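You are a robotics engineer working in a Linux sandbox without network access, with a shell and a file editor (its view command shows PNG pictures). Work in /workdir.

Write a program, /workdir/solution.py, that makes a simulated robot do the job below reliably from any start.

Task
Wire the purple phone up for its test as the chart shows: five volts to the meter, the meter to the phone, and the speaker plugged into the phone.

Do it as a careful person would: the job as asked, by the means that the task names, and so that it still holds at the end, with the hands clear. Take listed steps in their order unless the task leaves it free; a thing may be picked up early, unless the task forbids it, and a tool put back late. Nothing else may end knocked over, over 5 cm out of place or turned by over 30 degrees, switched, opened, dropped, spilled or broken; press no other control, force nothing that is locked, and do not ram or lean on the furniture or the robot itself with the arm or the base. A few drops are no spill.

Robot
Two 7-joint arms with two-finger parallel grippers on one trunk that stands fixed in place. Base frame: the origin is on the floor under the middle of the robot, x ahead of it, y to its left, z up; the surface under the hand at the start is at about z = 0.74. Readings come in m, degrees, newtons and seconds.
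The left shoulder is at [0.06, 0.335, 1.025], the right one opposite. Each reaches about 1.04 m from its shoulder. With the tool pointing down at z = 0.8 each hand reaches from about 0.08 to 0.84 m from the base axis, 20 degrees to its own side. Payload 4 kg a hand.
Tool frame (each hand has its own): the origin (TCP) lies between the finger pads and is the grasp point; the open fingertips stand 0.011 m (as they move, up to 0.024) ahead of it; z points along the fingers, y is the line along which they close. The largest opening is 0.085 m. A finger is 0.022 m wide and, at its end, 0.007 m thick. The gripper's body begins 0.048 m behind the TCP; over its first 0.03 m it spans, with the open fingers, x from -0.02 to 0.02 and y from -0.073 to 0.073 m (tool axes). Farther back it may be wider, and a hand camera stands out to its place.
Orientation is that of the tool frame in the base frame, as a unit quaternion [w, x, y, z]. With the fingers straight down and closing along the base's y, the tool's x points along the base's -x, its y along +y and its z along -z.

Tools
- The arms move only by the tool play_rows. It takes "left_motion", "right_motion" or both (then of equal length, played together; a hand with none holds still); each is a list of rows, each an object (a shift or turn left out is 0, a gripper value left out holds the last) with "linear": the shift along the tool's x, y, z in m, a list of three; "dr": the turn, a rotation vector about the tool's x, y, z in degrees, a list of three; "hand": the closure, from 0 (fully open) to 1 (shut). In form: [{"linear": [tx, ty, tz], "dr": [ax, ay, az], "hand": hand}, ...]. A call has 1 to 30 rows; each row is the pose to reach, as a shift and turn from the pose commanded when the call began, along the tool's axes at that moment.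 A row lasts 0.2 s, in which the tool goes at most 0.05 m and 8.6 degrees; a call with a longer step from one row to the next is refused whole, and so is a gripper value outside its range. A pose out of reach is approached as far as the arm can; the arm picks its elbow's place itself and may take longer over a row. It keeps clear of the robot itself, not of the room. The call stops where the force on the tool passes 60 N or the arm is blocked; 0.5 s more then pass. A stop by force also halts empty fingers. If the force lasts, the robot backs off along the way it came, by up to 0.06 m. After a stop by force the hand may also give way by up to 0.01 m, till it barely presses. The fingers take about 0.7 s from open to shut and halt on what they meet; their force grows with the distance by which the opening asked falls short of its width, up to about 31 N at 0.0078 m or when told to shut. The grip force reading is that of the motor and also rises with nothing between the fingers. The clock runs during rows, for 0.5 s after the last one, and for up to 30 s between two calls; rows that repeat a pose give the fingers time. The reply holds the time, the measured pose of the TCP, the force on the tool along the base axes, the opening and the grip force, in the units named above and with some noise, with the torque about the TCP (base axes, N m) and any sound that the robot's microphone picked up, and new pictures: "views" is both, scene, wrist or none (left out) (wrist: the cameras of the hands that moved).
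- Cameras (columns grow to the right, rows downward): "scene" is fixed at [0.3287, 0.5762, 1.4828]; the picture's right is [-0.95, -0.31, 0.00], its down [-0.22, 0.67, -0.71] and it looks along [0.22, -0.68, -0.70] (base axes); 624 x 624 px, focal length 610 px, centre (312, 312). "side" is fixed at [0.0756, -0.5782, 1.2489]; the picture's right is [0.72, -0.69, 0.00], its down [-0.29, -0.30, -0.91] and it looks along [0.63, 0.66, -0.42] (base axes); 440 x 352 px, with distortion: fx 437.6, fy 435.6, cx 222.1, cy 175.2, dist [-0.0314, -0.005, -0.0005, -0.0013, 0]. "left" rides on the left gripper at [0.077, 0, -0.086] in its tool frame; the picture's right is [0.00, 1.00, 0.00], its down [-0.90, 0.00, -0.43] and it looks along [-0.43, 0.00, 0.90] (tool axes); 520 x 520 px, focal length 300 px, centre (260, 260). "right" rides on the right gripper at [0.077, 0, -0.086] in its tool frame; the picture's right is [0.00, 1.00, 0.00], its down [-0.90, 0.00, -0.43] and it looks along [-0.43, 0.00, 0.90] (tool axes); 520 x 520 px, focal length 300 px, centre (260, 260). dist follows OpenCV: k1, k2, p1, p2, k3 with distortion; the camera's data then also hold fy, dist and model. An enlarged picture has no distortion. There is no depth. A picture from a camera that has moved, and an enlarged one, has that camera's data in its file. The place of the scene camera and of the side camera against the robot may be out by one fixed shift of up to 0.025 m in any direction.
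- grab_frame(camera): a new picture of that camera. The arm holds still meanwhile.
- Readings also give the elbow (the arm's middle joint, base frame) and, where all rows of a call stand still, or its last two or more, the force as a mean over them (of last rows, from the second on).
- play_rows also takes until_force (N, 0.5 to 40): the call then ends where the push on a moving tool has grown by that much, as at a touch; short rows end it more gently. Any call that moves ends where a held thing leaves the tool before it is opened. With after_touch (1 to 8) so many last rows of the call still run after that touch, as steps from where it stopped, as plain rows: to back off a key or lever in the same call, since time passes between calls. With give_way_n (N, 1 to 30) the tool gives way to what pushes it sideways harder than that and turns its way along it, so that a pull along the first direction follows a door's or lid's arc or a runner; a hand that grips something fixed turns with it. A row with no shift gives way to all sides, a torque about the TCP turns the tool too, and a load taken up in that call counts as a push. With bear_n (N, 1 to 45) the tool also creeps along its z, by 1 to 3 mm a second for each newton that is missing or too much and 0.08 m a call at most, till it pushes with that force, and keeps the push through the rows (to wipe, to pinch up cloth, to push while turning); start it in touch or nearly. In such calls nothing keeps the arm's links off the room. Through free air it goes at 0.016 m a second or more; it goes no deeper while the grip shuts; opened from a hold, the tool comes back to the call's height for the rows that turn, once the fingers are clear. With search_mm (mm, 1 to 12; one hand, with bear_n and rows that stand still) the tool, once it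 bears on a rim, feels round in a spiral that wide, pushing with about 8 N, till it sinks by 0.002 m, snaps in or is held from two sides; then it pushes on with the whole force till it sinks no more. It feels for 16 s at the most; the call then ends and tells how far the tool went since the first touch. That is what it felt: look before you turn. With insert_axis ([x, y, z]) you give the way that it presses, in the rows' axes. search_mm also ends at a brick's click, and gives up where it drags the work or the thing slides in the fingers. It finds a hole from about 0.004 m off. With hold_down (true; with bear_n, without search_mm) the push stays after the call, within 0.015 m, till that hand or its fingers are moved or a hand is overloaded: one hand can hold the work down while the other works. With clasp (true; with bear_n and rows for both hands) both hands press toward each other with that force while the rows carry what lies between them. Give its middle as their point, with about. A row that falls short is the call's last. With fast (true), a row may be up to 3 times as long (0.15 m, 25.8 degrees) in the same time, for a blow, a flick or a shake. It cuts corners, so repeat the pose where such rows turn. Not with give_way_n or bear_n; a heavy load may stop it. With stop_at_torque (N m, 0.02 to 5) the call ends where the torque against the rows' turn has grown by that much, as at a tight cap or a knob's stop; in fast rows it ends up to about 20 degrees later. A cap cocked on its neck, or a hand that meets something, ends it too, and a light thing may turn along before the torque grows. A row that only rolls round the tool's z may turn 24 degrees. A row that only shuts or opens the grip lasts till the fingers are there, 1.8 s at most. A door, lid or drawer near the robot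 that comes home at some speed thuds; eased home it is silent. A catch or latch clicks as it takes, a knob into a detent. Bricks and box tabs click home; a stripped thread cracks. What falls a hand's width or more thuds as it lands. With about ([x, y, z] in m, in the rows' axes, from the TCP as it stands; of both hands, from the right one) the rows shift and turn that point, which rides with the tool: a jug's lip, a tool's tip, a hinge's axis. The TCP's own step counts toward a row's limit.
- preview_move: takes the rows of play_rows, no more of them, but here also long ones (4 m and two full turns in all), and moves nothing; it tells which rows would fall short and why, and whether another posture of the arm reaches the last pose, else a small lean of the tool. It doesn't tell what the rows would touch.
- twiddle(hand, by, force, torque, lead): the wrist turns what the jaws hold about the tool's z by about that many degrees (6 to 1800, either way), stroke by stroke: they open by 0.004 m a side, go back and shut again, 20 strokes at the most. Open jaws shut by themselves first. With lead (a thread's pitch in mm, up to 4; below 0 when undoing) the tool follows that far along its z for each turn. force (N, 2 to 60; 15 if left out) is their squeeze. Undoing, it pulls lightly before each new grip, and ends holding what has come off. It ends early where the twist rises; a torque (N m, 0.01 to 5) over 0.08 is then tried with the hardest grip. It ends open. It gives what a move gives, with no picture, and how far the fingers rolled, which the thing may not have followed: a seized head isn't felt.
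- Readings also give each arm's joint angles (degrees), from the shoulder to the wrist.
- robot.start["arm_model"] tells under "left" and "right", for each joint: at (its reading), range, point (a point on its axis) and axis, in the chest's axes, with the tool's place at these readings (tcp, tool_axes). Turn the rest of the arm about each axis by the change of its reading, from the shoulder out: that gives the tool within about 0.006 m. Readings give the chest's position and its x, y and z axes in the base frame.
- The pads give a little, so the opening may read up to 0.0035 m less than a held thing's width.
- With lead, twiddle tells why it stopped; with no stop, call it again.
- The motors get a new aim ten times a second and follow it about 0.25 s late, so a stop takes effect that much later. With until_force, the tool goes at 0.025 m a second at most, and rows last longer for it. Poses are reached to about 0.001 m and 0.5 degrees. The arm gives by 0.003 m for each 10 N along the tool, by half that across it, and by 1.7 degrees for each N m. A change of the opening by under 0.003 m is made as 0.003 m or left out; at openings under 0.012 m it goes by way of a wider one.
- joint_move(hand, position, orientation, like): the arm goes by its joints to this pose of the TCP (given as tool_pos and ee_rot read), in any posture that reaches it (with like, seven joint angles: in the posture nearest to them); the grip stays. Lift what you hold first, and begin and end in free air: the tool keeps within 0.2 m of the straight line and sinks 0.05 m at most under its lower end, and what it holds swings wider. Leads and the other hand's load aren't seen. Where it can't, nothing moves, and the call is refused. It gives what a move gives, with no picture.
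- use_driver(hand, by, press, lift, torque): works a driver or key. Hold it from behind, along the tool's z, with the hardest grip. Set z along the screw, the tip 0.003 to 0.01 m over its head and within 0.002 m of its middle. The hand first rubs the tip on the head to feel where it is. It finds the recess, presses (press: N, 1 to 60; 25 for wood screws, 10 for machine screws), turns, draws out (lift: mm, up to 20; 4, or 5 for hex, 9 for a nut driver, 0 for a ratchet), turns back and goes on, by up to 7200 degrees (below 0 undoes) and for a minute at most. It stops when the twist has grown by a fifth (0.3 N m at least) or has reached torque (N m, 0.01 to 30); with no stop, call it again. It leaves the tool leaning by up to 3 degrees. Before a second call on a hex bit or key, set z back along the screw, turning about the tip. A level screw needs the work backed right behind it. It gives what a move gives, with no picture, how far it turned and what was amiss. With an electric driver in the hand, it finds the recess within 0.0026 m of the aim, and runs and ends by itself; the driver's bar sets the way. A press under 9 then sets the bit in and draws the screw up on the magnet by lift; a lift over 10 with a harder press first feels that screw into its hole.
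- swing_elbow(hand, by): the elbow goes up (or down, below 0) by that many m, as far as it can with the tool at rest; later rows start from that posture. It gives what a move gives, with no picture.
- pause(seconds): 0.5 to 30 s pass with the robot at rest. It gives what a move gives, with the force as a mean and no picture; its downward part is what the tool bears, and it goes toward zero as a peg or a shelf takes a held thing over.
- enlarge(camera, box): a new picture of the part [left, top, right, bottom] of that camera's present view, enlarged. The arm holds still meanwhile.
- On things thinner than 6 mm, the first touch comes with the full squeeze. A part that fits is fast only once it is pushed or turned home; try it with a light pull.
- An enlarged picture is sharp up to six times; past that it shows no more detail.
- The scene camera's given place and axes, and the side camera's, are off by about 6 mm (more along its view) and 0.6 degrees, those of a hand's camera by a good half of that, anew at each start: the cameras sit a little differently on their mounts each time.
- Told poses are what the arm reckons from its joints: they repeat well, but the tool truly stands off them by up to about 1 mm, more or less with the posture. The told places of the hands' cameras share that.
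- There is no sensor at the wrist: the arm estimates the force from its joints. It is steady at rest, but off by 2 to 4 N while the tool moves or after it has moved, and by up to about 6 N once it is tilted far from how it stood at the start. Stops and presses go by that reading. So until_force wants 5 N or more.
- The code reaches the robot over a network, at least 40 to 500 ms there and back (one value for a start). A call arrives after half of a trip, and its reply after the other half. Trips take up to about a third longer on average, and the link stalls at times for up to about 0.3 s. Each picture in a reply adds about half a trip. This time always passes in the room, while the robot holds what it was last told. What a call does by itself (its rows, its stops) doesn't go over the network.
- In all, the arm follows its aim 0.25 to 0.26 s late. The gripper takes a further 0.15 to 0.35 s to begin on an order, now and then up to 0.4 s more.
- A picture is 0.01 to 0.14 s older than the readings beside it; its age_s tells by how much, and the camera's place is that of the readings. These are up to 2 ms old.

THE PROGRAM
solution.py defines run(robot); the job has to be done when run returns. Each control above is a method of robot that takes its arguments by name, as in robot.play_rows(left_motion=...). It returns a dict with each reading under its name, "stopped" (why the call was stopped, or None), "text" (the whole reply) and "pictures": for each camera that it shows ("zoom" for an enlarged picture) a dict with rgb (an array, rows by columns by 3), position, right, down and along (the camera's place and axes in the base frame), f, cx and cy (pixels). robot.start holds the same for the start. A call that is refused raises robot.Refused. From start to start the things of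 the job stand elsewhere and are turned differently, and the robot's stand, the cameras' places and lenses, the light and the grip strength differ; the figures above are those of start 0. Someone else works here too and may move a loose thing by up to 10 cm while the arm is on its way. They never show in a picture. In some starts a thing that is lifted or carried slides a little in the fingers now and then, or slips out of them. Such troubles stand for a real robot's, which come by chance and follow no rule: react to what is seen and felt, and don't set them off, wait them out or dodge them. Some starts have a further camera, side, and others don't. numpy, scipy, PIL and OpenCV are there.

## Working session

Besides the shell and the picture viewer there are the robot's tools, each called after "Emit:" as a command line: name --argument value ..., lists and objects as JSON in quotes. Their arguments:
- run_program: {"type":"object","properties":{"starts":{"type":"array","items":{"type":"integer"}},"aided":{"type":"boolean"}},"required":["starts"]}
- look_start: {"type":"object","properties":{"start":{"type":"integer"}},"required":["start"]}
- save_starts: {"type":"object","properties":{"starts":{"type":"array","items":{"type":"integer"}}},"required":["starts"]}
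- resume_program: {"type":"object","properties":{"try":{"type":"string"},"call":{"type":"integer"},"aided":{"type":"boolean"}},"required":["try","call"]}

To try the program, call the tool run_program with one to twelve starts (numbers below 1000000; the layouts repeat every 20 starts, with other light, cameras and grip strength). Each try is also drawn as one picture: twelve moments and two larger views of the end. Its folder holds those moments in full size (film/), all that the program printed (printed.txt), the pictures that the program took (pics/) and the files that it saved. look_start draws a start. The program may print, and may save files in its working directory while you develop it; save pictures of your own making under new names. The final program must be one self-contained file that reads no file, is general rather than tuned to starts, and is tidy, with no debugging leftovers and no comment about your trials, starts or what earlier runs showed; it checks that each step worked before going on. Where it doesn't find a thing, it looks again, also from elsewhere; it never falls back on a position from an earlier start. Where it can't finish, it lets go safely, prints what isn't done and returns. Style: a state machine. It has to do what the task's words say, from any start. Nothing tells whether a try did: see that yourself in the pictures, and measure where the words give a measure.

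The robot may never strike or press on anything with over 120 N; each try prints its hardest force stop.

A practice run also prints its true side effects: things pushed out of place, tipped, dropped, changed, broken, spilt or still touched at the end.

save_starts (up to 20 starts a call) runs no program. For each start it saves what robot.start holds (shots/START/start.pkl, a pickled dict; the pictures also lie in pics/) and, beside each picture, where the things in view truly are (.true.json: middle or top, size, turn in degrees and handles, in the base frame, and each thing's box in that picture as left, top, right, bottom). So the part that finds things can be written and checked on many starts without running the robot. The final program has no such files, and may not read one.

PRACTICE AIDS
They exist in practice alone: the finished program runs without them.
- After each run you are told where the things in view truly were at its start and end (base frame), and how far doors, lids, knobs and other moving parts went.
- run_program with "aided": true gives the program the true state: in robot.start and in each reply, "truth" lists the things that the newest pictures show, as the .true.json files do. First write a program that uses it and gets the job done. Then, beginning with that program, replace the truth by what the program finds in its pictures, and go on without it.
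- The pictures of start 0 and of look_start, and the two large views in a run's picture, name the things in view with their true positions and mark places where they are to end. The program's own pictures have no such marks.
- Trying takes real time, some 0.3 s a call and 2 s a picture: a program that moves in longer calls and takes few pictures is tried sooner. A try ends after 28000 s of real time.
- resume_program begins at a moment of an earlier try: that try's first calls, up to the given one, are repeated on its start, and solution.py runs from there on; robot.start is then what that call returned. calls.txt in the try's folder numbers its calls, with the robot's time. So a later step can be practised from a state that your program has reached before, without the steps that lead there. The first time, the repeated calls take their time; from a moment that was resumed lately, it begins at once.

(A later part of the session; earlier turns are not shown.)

Emit:
run_program --starts '[1200,3306,15508,42009,88812,123454,250015,404017,555543,731265,864002,999987]'

```text
start 1200: the program ran to its end; ended at 266 s after 176 calls; force stops 0; side effects: none; picture: runs/026_start1200/film.png
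truly, at the start (base frame, m): red lead middle [0.48, 0.266, 0.742]; red barrel plug middle [0.572, 0.259, 0.745], turned -128.0 degrees; red barrel plug middle [0.511, 0.179, 0.745], turned -128.0 degrees; white lead middle [0.44, 0.044, 0.742]; wide white plug middle [0.533, 0.02, 0.744], turned -138.0 degrees; narrow white plug middle [0.454, -0.049, 0.744], turned -138.0 degrees; green lead middle [0.447, -0.169, 0.743]; green jack plug middle [0.478, -0.103, 0.745], turned -94.0 degrees; yellow foam pad middle [0.355, -0.336, 0.744], turned -99.0 degrees
truly, at the end (base frame, m): red lead middle [0.541, 0.138, 0.774]; red barrel plug middle [0.626, 0.168, 0.782], turned -101.0 degrees; red barrel plug middle [0.609, 0.078, 0.782], turned -101.0 degrees; white lead middle [0.512, -0.009, 0.774]; wide white plug middle [0.6, 0.031, 0.782], turned -101.0 degrees; narrow white plug middle [0.578, -0.076, 0.782], turned -100.0 degrees; green lead middle [0.489, -0.146, 0.757]; green jack plug middle [0.576, -0.106, 0.782], turned -101.0 degrees; green rubber bed middle [0.338, -0.43, 0.744], turned -103.0 degrees; screen press middle [0.404, -0.564, 0.775], turned -101.0 degrees; yellow foam pad middle [0.355, -0.336, 0.744], turned -99.0 degrees; gold phone body middle [0.5, -0.46, 0.744], turned -100.0 degrees; white touch screen middle [0.45, -0.697, 0.755], turned -102.0 degrees; screen mat middle [0.45, -0.697, 0.747], turned -101.0 degrees; silver pressure plate middle [0.518, -0.367, 0.745], turned -101.0 degrees; blue cross bar middle [0.4, -0.772, 0.745], turned -103.0 degrees
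All five plugs are home.

start 3306: the program ran to its end; ended at 277 s after 196 calls; force stops 0; side effects: none; picture: runs/026_start3306/film.png
truly, at the start (base frame, m): red lead middle [0.442, 0.212, 0.742]; red barrel plug middle [0.511, 0.275, 0.745], turned -81.0 degrees; red barrel plug middle [0.527, 0.176, 0.745], turned -80.0 degrees; white lead middle [0.357, 0.088, 0.742]; wide white plug middle [0.403, 0.171, 0.745], turned -64.0 degrees; narrow white plug middle [0.451, 0.076, 0.744], turned -63.0 degrees; green lead middle [0.479, -0.134, 0.743]; green jack plug middle [0.508, -0.052, 0.745], turned -74.0 degrees; yellow foam pad middle [0.437, -0.34, 0.744], turned -80.0 degrees
truly, at the end (base frame, m): red lead middle [0.461, 0.169, 0.773]; red barrel plug middle [0.531, 0.224, 0.782], turned -83.0 degrees; red barrel plug middle [0.544, 0.133, 0.782], turned -82.0 degrees; white lead middle [0.48, 0.02, 0.774]; wide white plug middle [0.55, 0.085, 0.782], turned -82.0 degrees; narrow white plug middle [0.564, -0.022, 0.782], turned -82.0 degrees; green lead middle [0.503, -0.117, 0.756]; green jack plug middle [0.572, -0.052, 0.782], turned -82.0 degrees; green rubber bed middle [0.45, -0.434, 0.744], turned -84.0 degrees; yellow foam pad middle [0.437, -0.34, 0.744], turned -80.0 degrees; screen press middle [0.556, -0.541, 0.775], turned -82.0 degrees; gold phone body middle [0.614, -0.411, 0.744], turned -81.0 degrees
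All five plugs are home.

start 15508: the program ran to its end; ended at 331 s after 210 calls; force stops 0; side effects: none; picture: runs/026_start15508/film.png
truly, at the start (base frame, m): red lead middle [0.598, 0.201, 0.742]; red barrel plug middle [0.669, 0.26, 0.745], turned -83.0 degrees; red barrel plug middle [0.681, 0.16, 0.745], turned -83.0 degrees; white lead middle [0.537, 0.082, 0.742]; wide white plug middle [0.632, 0.083, 0.744], turned -123.0 degrees; narrow white plug middle [0.574, -0.005, 0.744], turned -123.0 degrees; green lead middle [0.56, -0.153, 0.743]; green jack plug middle [0.617, -0.099, 0.745], turned -106.0 degrees; yellow foam pad middle [0.45, -0.338, 0.744], turned -99.0 degrees; silver pressure plate middle [0.612, -0.368, 0.745], turned -101.0 degrees; green rubber bed middle [0.433, -0.431, 0.744], turned -103.0 degrees
truly, at the end (base frame, m): red lead middle [0.635, 0.136, 0.773]; red barrel plug middle [0.72, 0.167, 0.782], turned -100.0 degrees; red barrel plug middle [0.703, 0.076, 0.782], turned -101.0 degrees; white lead middle [0.606, -0.01, 0.775]; wide white plug middle [0.694, 0.029, 0.782], turned -101.0 degrees; narrow white plug middle [0.673, -0.077, 0.782], turned -101.0 degrees; green lead middle [0.584, -0.148, 0.755]; green jack plug middle [0.671, -0.108, 0.782], turned -101.0 degrees; green rubber bed middle [0.433, -0.431, 0.744], turned -103.0 degrees; screen press middle [0.499, -0.566, 0.775], turned -101.0 degrees; yellow foam pad middle [0.45, -0.338, 0.744], turned -99.0 degrees; gold phone body middle [0.595, -0.462, 0.744], turned -100.0 degrees; white touch screen middle [0.545, -0.699, 0.755], turned -102.0 degrees; screen mat middle [0.545, -0.699, 0.747], turned -101.0 degrees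; silver pressure plate middle [0.612, -0.368, 0.745], turned -101.0 degrees; blue cross bar middle [0.495, -0.774, 0.745], turned -103.0 degrees
All five plugs are home.

start 42009: the program ran to its end; ended at 347 s after 197 calls; force stops 0; side effects: none; picture: runs/026_start42009/film.png
truly, at the start (base frame, m): red lead middle [0.441, 0.023, 0.742]; red barrel plug middle [0.491, 0.1, 0.745], turned -66.0 degrees; red barrel plug middle [0.532, 0.009, 0.745], turned -66.0 degrees; white lead middle [0.355, 0.013, 0.743]; wide white plug middle [0.445, 0.047, 0.745], turned -102.0 degrees; narrow white plug middle [0.421, -0.055, 0.744], turned -103.0 degrees; green lead middle [0.433, -0.174, 0.743]; green jack plug middle [0.447, -0.104, 0.745], turned -88.0 degrees; silver pressure plate middle [0.546, -0.358, 0.745], turned -88.0 degrees; yellow foam pad middle [0.382, -0.364, 0.744], turned -86.0 degrees; gold phone body middle [0.55, -0.453, 0.744], turned -87.0 degrees; green rubber bed middle [0.385, -0.459, 0.744], turned -90.0 degrees
truly, at the end (base frame, m): red lead middle [0.458, 0.139, 0.774]; red barrel plug middle [0.534, 0.187, 0.782], turned -88.0 degrees; red barrel plug middle [0.537, 0.095, 0.782], turned -88.0 degrees; white lead middle [0.462, -0.01, 0.774]; wide white plug middle [0.539, 0.048, 0.782], turned -88.0 degrees; narrow white plug middle [0.541, -0.061, 0.782], turned -88.0 degrees; green lead middle [0.47, -0.15, 0.757]; green jack plug middle [0.546, -0.091, 0.782], turned -88.0 degrees; green rubber bed middle [0.385, -0.459, 0.744], turned -90.0 degrees; yellow foam pad middle [0.382, -0.364, 0.744], turned -86.0 degrees; screen press middle [0.479, -0.576, 0.775], turned -88.0 degrees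; gold phone body middle [0.55, -0.453, 0.744], turned -87.0 degrees; silver pressure plate middle [0.546, -0.358, 0.745], turned -88.0 degrees; white touch screen middle [0.553, -0.695, 0.755], turned -89.0 degrees; screen mat middle [0.553, -0.695, 0.747], turned -88.0 degrees
All five plugs are home.

start 88812: the program ran to its end; ended at 275 s after 192 calls; force stops 0; side effects: none; picture: runs/026_start88812/film.png
truly, at the start (base frame, m): red lead middle [0.407, 0.183, 0.742]; red barrel plug middle [0.499, 0.173, 0.745], turned -129.0 degrees; red barrel plug middle [0.436, 0.095, 0.745], turned -129.0 degrees; white lead middle [0.366, -0.01, 0.742]; wide white plug middle [0.458, 0.018, 0.744], turned -107.0 degrees; narrow white plug middle [0.426, -0.083, 0.744], turned -107.0 degrees; green lead middle [0.409, -0.26, 0.743]; green jack plug middle [0.447, -0.219, 0.745], turned -98.0 degrees; yellow foam pad middle [0.321, -0.411, 0.744], turned -96.0 degrees; silver pressure plate middle [0.484, -0.435, 0.745], turned -98.0 degrees
truly, at the end (base frame, m): red lead middle [0.487, 0.07, 0.774]; red barrel plug middle [0.57, 0.104, 0.782], turned -99.0 degrees; red barrel plug middle [0.557, 0.013, 0.782], turned -98.0 degrees; white lead middle [0.464, -0.078, 0.774]; wide white plug middle [0.55, -0.035, 0.782], turned -98.0 degrees; narrow white plug middle [0.533, -0.142, 0.782], turned -98.0 degrees; green lead middle [0.448, -0.214, 0.757]; green jack plug middle [0.532, -0.173, 0.782], turned -99.0 degrees; green rubber bed middle [0.307, -0.505, 0.744], turned -100.0 degrees; yellow foam pad middle [0.321, -0.411, 0.744], turned -96.0 degrees; screen press middle [0.379, -0.637, 0.775], turned -98.0 degrees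; gold phone body middle [0.47, -0.529, 0.744], turned -97.0 degrees; silver pressure plate middle [0.484, -0.435, 0.745], turned -98.0 degrees; white touch screen middle [0.43, -0.768, 0.755], turned -99.0 degrees; screen mat middle [0.43, -0.768, 0.747], turned -98.0 degrees; screen press leaflet middle [0.669, -0.68, 0.873], turned -98.0 degrees
All five plugs are home.

start 123454: the program ran to its end; ended at 243 s after 191 calls; force stops 0; side effects: none; picture: runs/026_start123454/film.png
truly, at the start (base frame, m): red lead middle [0.325, 0.261, 0.742]; red barrel plug middle [0.406, 0.305, 0.745], turned -94.0 degrees; red barrel plug middle [0.398, 0.205, 0.745], turned -94.0 degrees; white lead middle [0.364, 0.058, 0.742]; wide white plug middle [0.434, 0.123, 0.744], turned -80.0 degrees; narrow white plug middle [0.451, 0.02, 0.744], turned -80.0 degrees; green lead middle [0.473, -0.128, 0.743]; green jack plug middle [0.485, -0.07, 0.745], turned -82.0 degrees; yellow foam pad middle [0.457, -0.316, 0.744], turned -74.0 degrees; silver pressure plate middle [0.617, -0.277, 0.745], turned -76.0 degrees
truly, at the end (base frame, m): red lead middle [0.429, 0.192, 0.773]; red barrel plug middle [0.493, 0.255, 0.782], turned -76.0 degrees; red barrel plug middle [0.515, 0.166, 0.782], turned -76.0 degrees; white lead middle [0.463, 0.047, 0.774]; wide white plug middle [0.527, 0.119, 0.782], turned -76.0 degrees; narrow white plug middle [0.551, 0.013, 0.782], turned -76.0 degrees; green lead middle [0.499, -0.086, 0.757]; green jack plug middle [0.562, -0.015, 0.782], turned -76.0 degrees; green rubber bed middle [0.479, -0.408, 0.744], turned -78.0 degrees; yellow foam pad middle [0.457, -0.316, 0.744], turned -74.0 degrees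; screen press middle [0.595, -0.503, 0.775], turned -76.0 degrees
All five plugs are home.

start 250015: the program ran to its end; ended at 324 s after 183 calls; force stops 0; side effects: none; picture: runs/026_start250015/film.png
truly, at the start (base frame, m): red lead middle [0.523, 0.072, 0.742]; red barrel plug middle [0.573, 0.148, 0.745], turned -65.0 degrees; red barrel plug middle [0.615, 0.057, 0.745], turned -65.0 degrees; white lead middle [0.461, -0.049, 0.742]; wide white plug middle [0.53, 0.017, 0.744], turned -80.0 degrees; narrow white plug middle [0.547, -0.087, 0.744], turned -80.0 degrees; green lead middle [0.5, -0.2, 0.743]; green jack plug middle [0.531, -0.155, 0.745], turned -94.0 degrees; yellow foam pad middle [0.424, -0.355, 0.744], turned -93.0 degrees; silver pressure plate middle [0.589, -0.368, 0.745], turned -95.0 degrees; green rubber bed middle [0.417, -0.45, 0.744], turned -97.0 degrees
truly, at the end (base frame, m): red lead middle [0.558, 0.139, 0.774]; red barrel plug middle [0.639, 0.176, 0.782], turned -95.0 degrees; red barrel plug middle [0.632, 0.084, 0.782], turned -95.0 degrees; white lead middle [0.544, -0.012, 0.773]; wide white plug middle [0.628, 0.036, 0.782], turned -94.0 degrees; narrow white plug middle [0.618, -0.072, 0.782], turned -94.0 degrees; green lead middle [0.537, -0.15, 0.757]; green jack plug middle [0.619, -0.103, 0.782], turned -94.0 degrees; green rubber bed middle [0.417, -0.45, 0.744], turned -97.0 degrees; screen press middle [0.497, -0.576, 0.775], turned -95.0 degrees; yellow foam pad middle [0.424, -0.355, 0.744], turned -93.0 degrees; gold phone body middle [0.581, -0.463, 0.744], turned -94.0 degrees; silver pressure plate middle [0.589, -0.368, 0.745], turned -95.0 degrees;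 white touch screen middle [0.557, -0.704, 0.755], turned -96.0 degrees; screen mat middle [0.557, -0.704, 0.747], turned -95.0 degrees
All five plugs are home.

start 404017: the program ran to its end; ended at 276 s after 182 calls; force stops 0; side effects: none; picture: runs/026_start404017/film.png
truly, at the start (base frame, m): red lead middle [0.384, 0.12, 0.742]; red barrel plug middle [0.476, 0.121, 0.745], turned -122.0 degrees; red barrel plug middle [0.423, 0.038, 0.745], turned -121.0 degrees; white lead middle [0.404, -0.025, 0.742]; wide white plug middle [0.493, 0.015, 0.744], turned -97.0 degrees; narrow white plug middle [0.473, -0.088, 0.744], turned -99.0 degrees; green lead middle [0.439, -0.176, 0.743]; green jack plug middle [0.502, -0.143, 0.745], turned -102.0 degrees; silver pressure plate middle [0.494, -0.369, 0.745], turned -100.0 degrees; yellow foam pad middle [0.332, -0.339, 0.744], turned -98.0 degrees; gold phone body middle [0.477, -0.462, 0.744], turned -99.0 degrees; green rubber bed middle [0.314, -0.432, 0.744], turned -102.0 degrees
truly, at the end (base frame, m): red lead middle [0.515, 0.136, 0.773]; red barrel plug middle [0.6, 0.167, 0.782], turned -100.0 degrees; red barrel plug middle [0.583, 0.077, 0.782], turned -100.0 degrees; white lead middle [0.486, -0.01, 0.774]; wide white plug middle [0.574, 0.029, 0.782], turned -101.0 degrees; narrow white plug middle [0.553, -0.077, 0.782], turned -100.0 degrees; green lead middle [0.465, -0.145, 0.755]; green jack plug middle [0.551, -0.108, 0.782], turned -100.0 degrees; screen press middle [0.381, -0.566, 0.775], turned -100.0 degrees; green rubber bed middle [0.314, -0.432, 0.744], turned -102.0 degrees; gold phone body middle [0.477, -0.462, 0.744], turned -99.0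 degrees; yellow foam pad middle [0.332, -0.339, 0.744], turned -98.0 degrees; white touch screen middle [0.428, -0.699, 0.755], turned -101.0 degrees; silver pressure plate middle [0.494, -0.369, 0.745], turned -100.0 degrees; screen mat middle [0.428, -0.699, 0.747], turned -100.0 degrees; blue cross bar middle [0.378, -0.774, 0.745], turned -102.0 degrees
All five plugs are home.

start 555543: the program ran to its end; ended at 323 s after 218 calls; force stops 0; side effects: none; picture: runs/026_start555543/film.png
truly, at the start (base frame, m): red lead middle [0.59, 0.242, 0.742]; red barrel plug middle [0.678, 0.27, 0.745], turned -106.0 degrees; red barrel plug middle [0.652, 0.173, 0.745], turned -106.0 degrees; white lead middle [0.567, 0.074, 0.742]; wide white plug middle [0.663, 0.076, 0.744], turned -122.0 degrees; narrow white plug middle [0.606, -0.012, 0.744], turned -122.0 degrees; green lead middle [0.527, -0.161, 0.743]; green jack plug middle [0.555, -0.095, 0.745], turned -96.0 degrees; yellow foam pad middle [0.442, -0.337, 0.744], turned -97.0 degrees
truly, at the end (base frame, m): red lead middle [0.609, 0.145, 0.773]; red barrel plug middle [0.693, 0.178, 0.782], turned -99.0 degrees; red barrel plug middle [0.679, 0.087, 0.782], turned -99.0 degrees; white lead middle [0.585, -0.003, 0.774]; wide white plug middle [0.672, 0.039, 0.782], turned -99.0 degrees; narrow white plug middle [0.654, -0.068, 0.782], turned -98.0 degrees; green lead middle [0.568, -0.143, 0.757]; green jack plug middle [0.654, -0.098, 0.782], turned -98.0 degrees; green rubber bed middle [0.428, -0.431, 0.744], turned -101.0 degrees; screen press middle [0.499, -0.563, 0.775], turned -99.0 degrees; yellow foam pad middle [0.442, -0.337, 0.744], turned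 -97.0 degrees; gold phone body middle [0.591, -0.455, 0.744], turned -98.0 degrees; white touch screen middle [0.55, -0.694, 0.755], turned -100.0 degrees; screen mat middle [0.55, -0.694, 0.747], turned -99.0 degrees; silver pressure plate middle [0.605, -0.361, 0.745], turned -99.0 degrees; blue cross bar middle [0.503, -0.771, 0.745], turned -101.0 degrees
All five plugs are home.

start 731265: the program ran to its end; ended at 255 s after 179 calls; force stops 0; side effects: none; picture: runs/026_start731265/film.png
truly, at the start (base frame, m): red lead middle [0.438, 0.234, 0.742]; red barrel plug middle [0.528, 0.252, 0.745], turned -112.0 degrees; red barrel plug middle [0.492, 0.159, 0.745], turned -112.0 degrees; white lead middle [0.452, 0.04, 0.742]; wide white plug middle [0.519, 0.109, 0.744], turned -77.0 degrees; narrow white plug middle [0.541, 0.006, 0.744], turned -77.0 degrees; green lead middle [0.459, -0.112, 0.743]; green jack plug middle [0.507, -0.048, 0.745], turned -101.0 degrees; yellow foam pad middle [0.366, -0.305, 0.744], turned -95.0 degrees; silver pressure plate middle [0.529, -0.325, 0.745], turned -97.0 degrees; green rubber bed middle [0.354, -0.4, 0.744], turned -99.0 degrees
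truly, at the end (base frame, m): red lead middle [0.517, 0.18, 0.773]; red barrel plug middle [0.6, 0.217, 0.782], turned -97.0 degrees; red barrel plug middle [0.589, 0.125, 0.782], turned -96.0 degrees; white lead middle [0.498, 0.033, 0.773]; wide white plug middle [0.583, 0.078, 0.782], turned -97.0 degrees; narrow white plug middle [0.569, -0.03, 0.782], turned -97.0 degrees; green lead middle [0.486, -0.106, 0.756]; green jack plug middle [0.569, -0.06, 0.782], turned -97.0 degrees; screen press middle [0.43, -0.529, 0.775], turned -97.0 degrees; green rubber bed middle [0.354, -0.4, 0.744], turned -99.0 degrees; yellow foam pad middle [0.366, -0.305, 0.744], turned -95.0 degrees; white touch screen middle [0.485, -0.659, 0.755], turned -98.0 degrees; gold phone body middle [0.518, -0.419, 0.744], turned -96.0 degrees; screen mat middle [0.485, -0.659, 0.747], turned -97.0 degrees; blue cross bar middle [0.441, -0.737, 0.745], turned -99.0 degrees; silver pressure plate middle [0.529, -0.325, 0.745], turned -97.0 degrees
All five plugs are home.

start 864002: the program ran to its end; ended at 412 s after 217 calls; force stops 0; side effects: none; picture: runs/026_start864002/film.png
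truly, at the start (base frame, m): red lead middle [0.476, 0.094, 0.742]; red barrel plug middle [0.568, 0.098, 0.745], turned -122.0 degrees; red barrel plug middle [0.517, 0.011, 0.745], turned -118.0 degrees; white lead middle [0.482, 0.084, 0.744]; wide white plug middle [0.525, 0.181, 0.745], turned -54.0 degrees; narrow white plug middle [0.579, 0.049, 0.744], turned -75.0 degrees; green lead middle [0.551, -0.156, 0.743]; green jack plug middle [0.605, -0.096, 0.745], turned -97.0 degrees; yellow foam pad middle [0.465, -0.352, 0.744], turned -91.0 degrees; silver pressure plate middle [0.63, -0.361, 0.745], turned -93.0 degrees; green rubber bed middle [0.46, -0.447, 0.744], turned -95.0 degrees
truly, at the end (base frame, m): red lead middle [0.586, 0.142, 0.774]; red barrel plug middle [0.666, 0.184, 0.782], turned -93.0 degrees; red barrel plug middle [0.661, 0.092, 0.782], turned -93.0 degrees; white lead middle [0.579, -0.005, 0.769]; wide white plug middle [0.659, 0.044, 0.782], turned -94.0 degrees; narrow white plug middle [0.651, -0.065, 0.782], turned -93.0 degrees; green lead middle [0.573, -0.146, 0.756]; green jack plug middle [0.654, -0.095, 0.782], turned -94.0 degrees; green rubber bed middle [0.46, -0.447, 0.744], turned -95.0 degrees; yellow foam pad middle [0.465, -0.352, 0.744], turned -91.0 degrees; screen press middle [0.543, -0.572, 0.775], turned -93.0 degrees; gold phone body middle [0.625, -0.456, 0.744], turned -92.0 degrees
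All five plugs are home.

start 999987: the program ran to its end; ended at 404 s after 231 calls; force stops 0; side effects: none; picture: runs/026_start999987/film.png
truly, at the start (base frame, m): red lead middle [0.444, 0.074, 0.742]; red barrel plug middle [0.467, 0.164, 0.745], turned -47.0 degrees; red barrel plug middle [0.535, 0.09, 0.745], turned -47.0 degrees; white lead middle [0.602, -0.15, 0.742]; wide white plug middle [0.645, -0.065, 0.744], turned -60.0 degrees; narrow white plug middle [0.696, -0.156, 0.744], turned -60.0 degrees; green lead middle [0.571, -0.22, 0.744]; green jack plug middle [0.597, -0.151, 0.745], turned -84.0 degrees; yellow foam pad middle [0.542, -0.423, 0.744], turned -76.0 degrees
truly, at the end (base frame, m): red lead middle [0.534, 0.086, 0.774]; red barrel plug middle [0.601, 0.146, 0.782], turned -79.0 degrees; red barrel plug middle [0.62, 0.056, 0.782], turned -78.0 degrees; white lead middle [0.562, -0.061, 0.774]; wide white plug middle [0.629, 0.009, 0.782], turned -78.0 degrees; narrow white plug middle [0.649, -0.098, 0.782], turned -78.0 degrees; green lead middle [0.594, -0.198, 0.755]; green jack plug middle [0.659, -0.127, 0.782], turned -79.0 degrees; yellow foam pad middle [0.542, -0.423, 0.744], turned -76.0 degrees; green rubber bed middle [0.561, -0.516, 0.744], turned -80.0 degrees
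All five plugs are home.
```

```bash
cd /workdir && cmp solution.py runs/026_start1200/solution.py && echo "run used the current file"; python3 -c "
from PIL import Image, ImageDraw
import glob
ds=sorted(glob.glob('runs/026_*'),key=lambda d:int(d.split('start')[1]))
S=160
W=Image.new('RGB',(S*10,S*6))
for r,d in enumerate(ds):
    z=sorted(glob.glob(d+'/pics/*zoom*.png'))
    for c,f in enumerate(z[-5:]): W.paste(Image.open(f).crop((110,90,410,390)).resize((S,S)),((c+r%2*5)*S,r//2*S))
    ImageDraw.Draw(W).text((3+r%2*5*S,r//2*S+3),d.split('start')[1],fill='yellow')
W.save('v/close026.png')"; cat runs/026_*/printed.txt | sort | uniq -c
```

```text
run used the current file
     12 All five plugs are home.
```

View /workdir/v/close026.png

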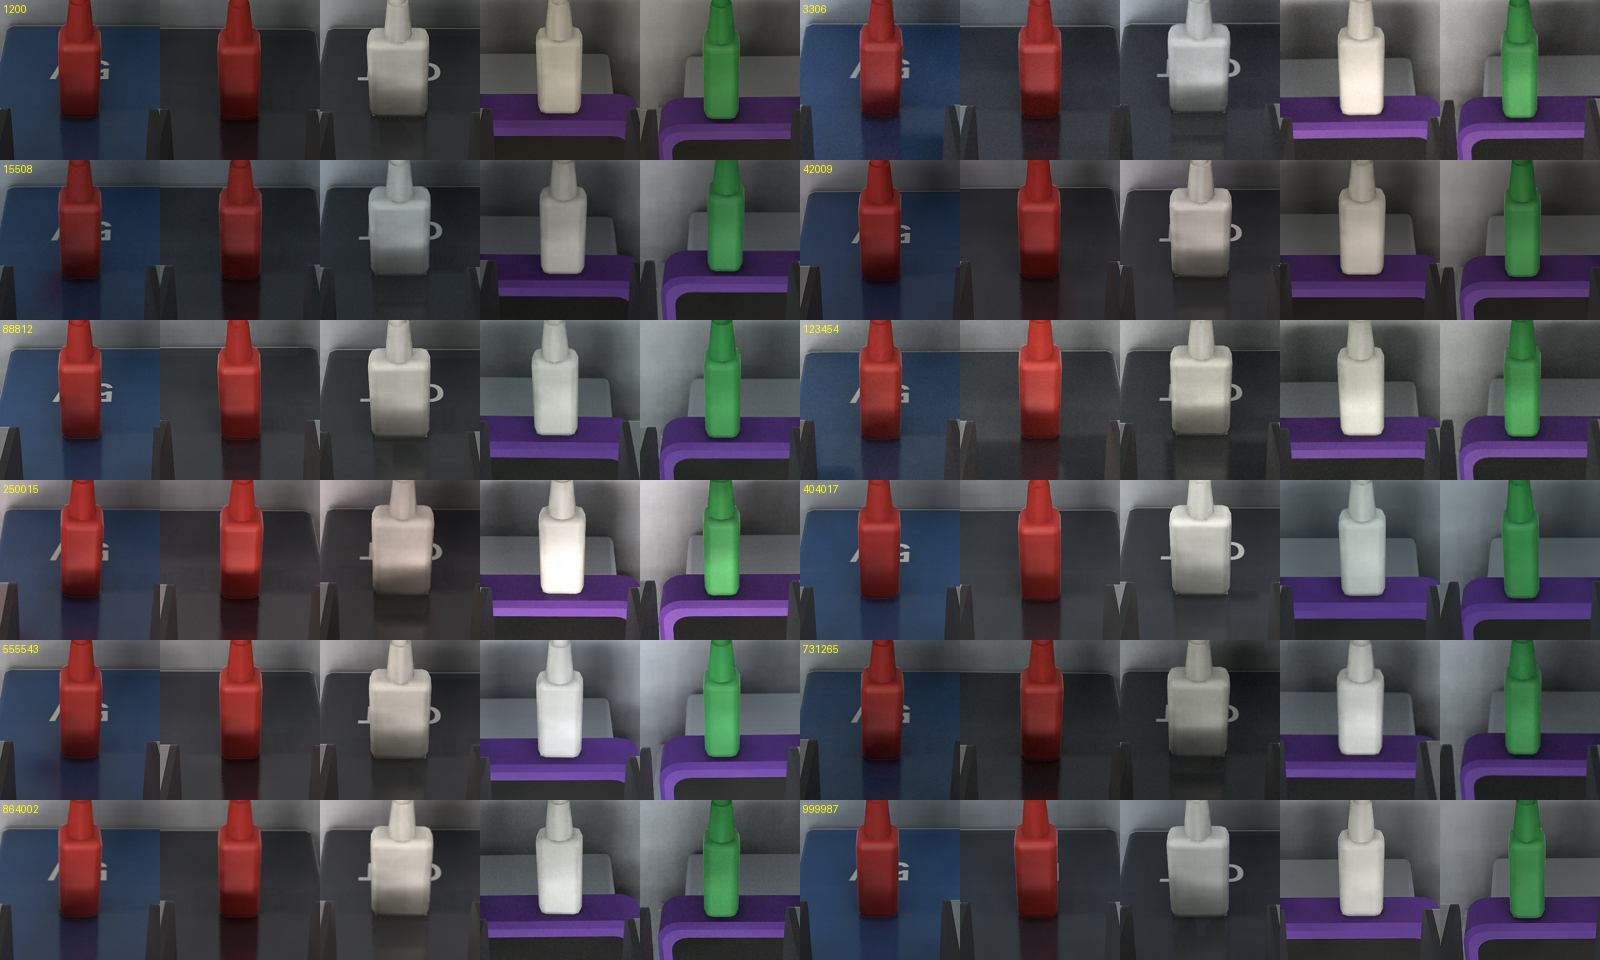

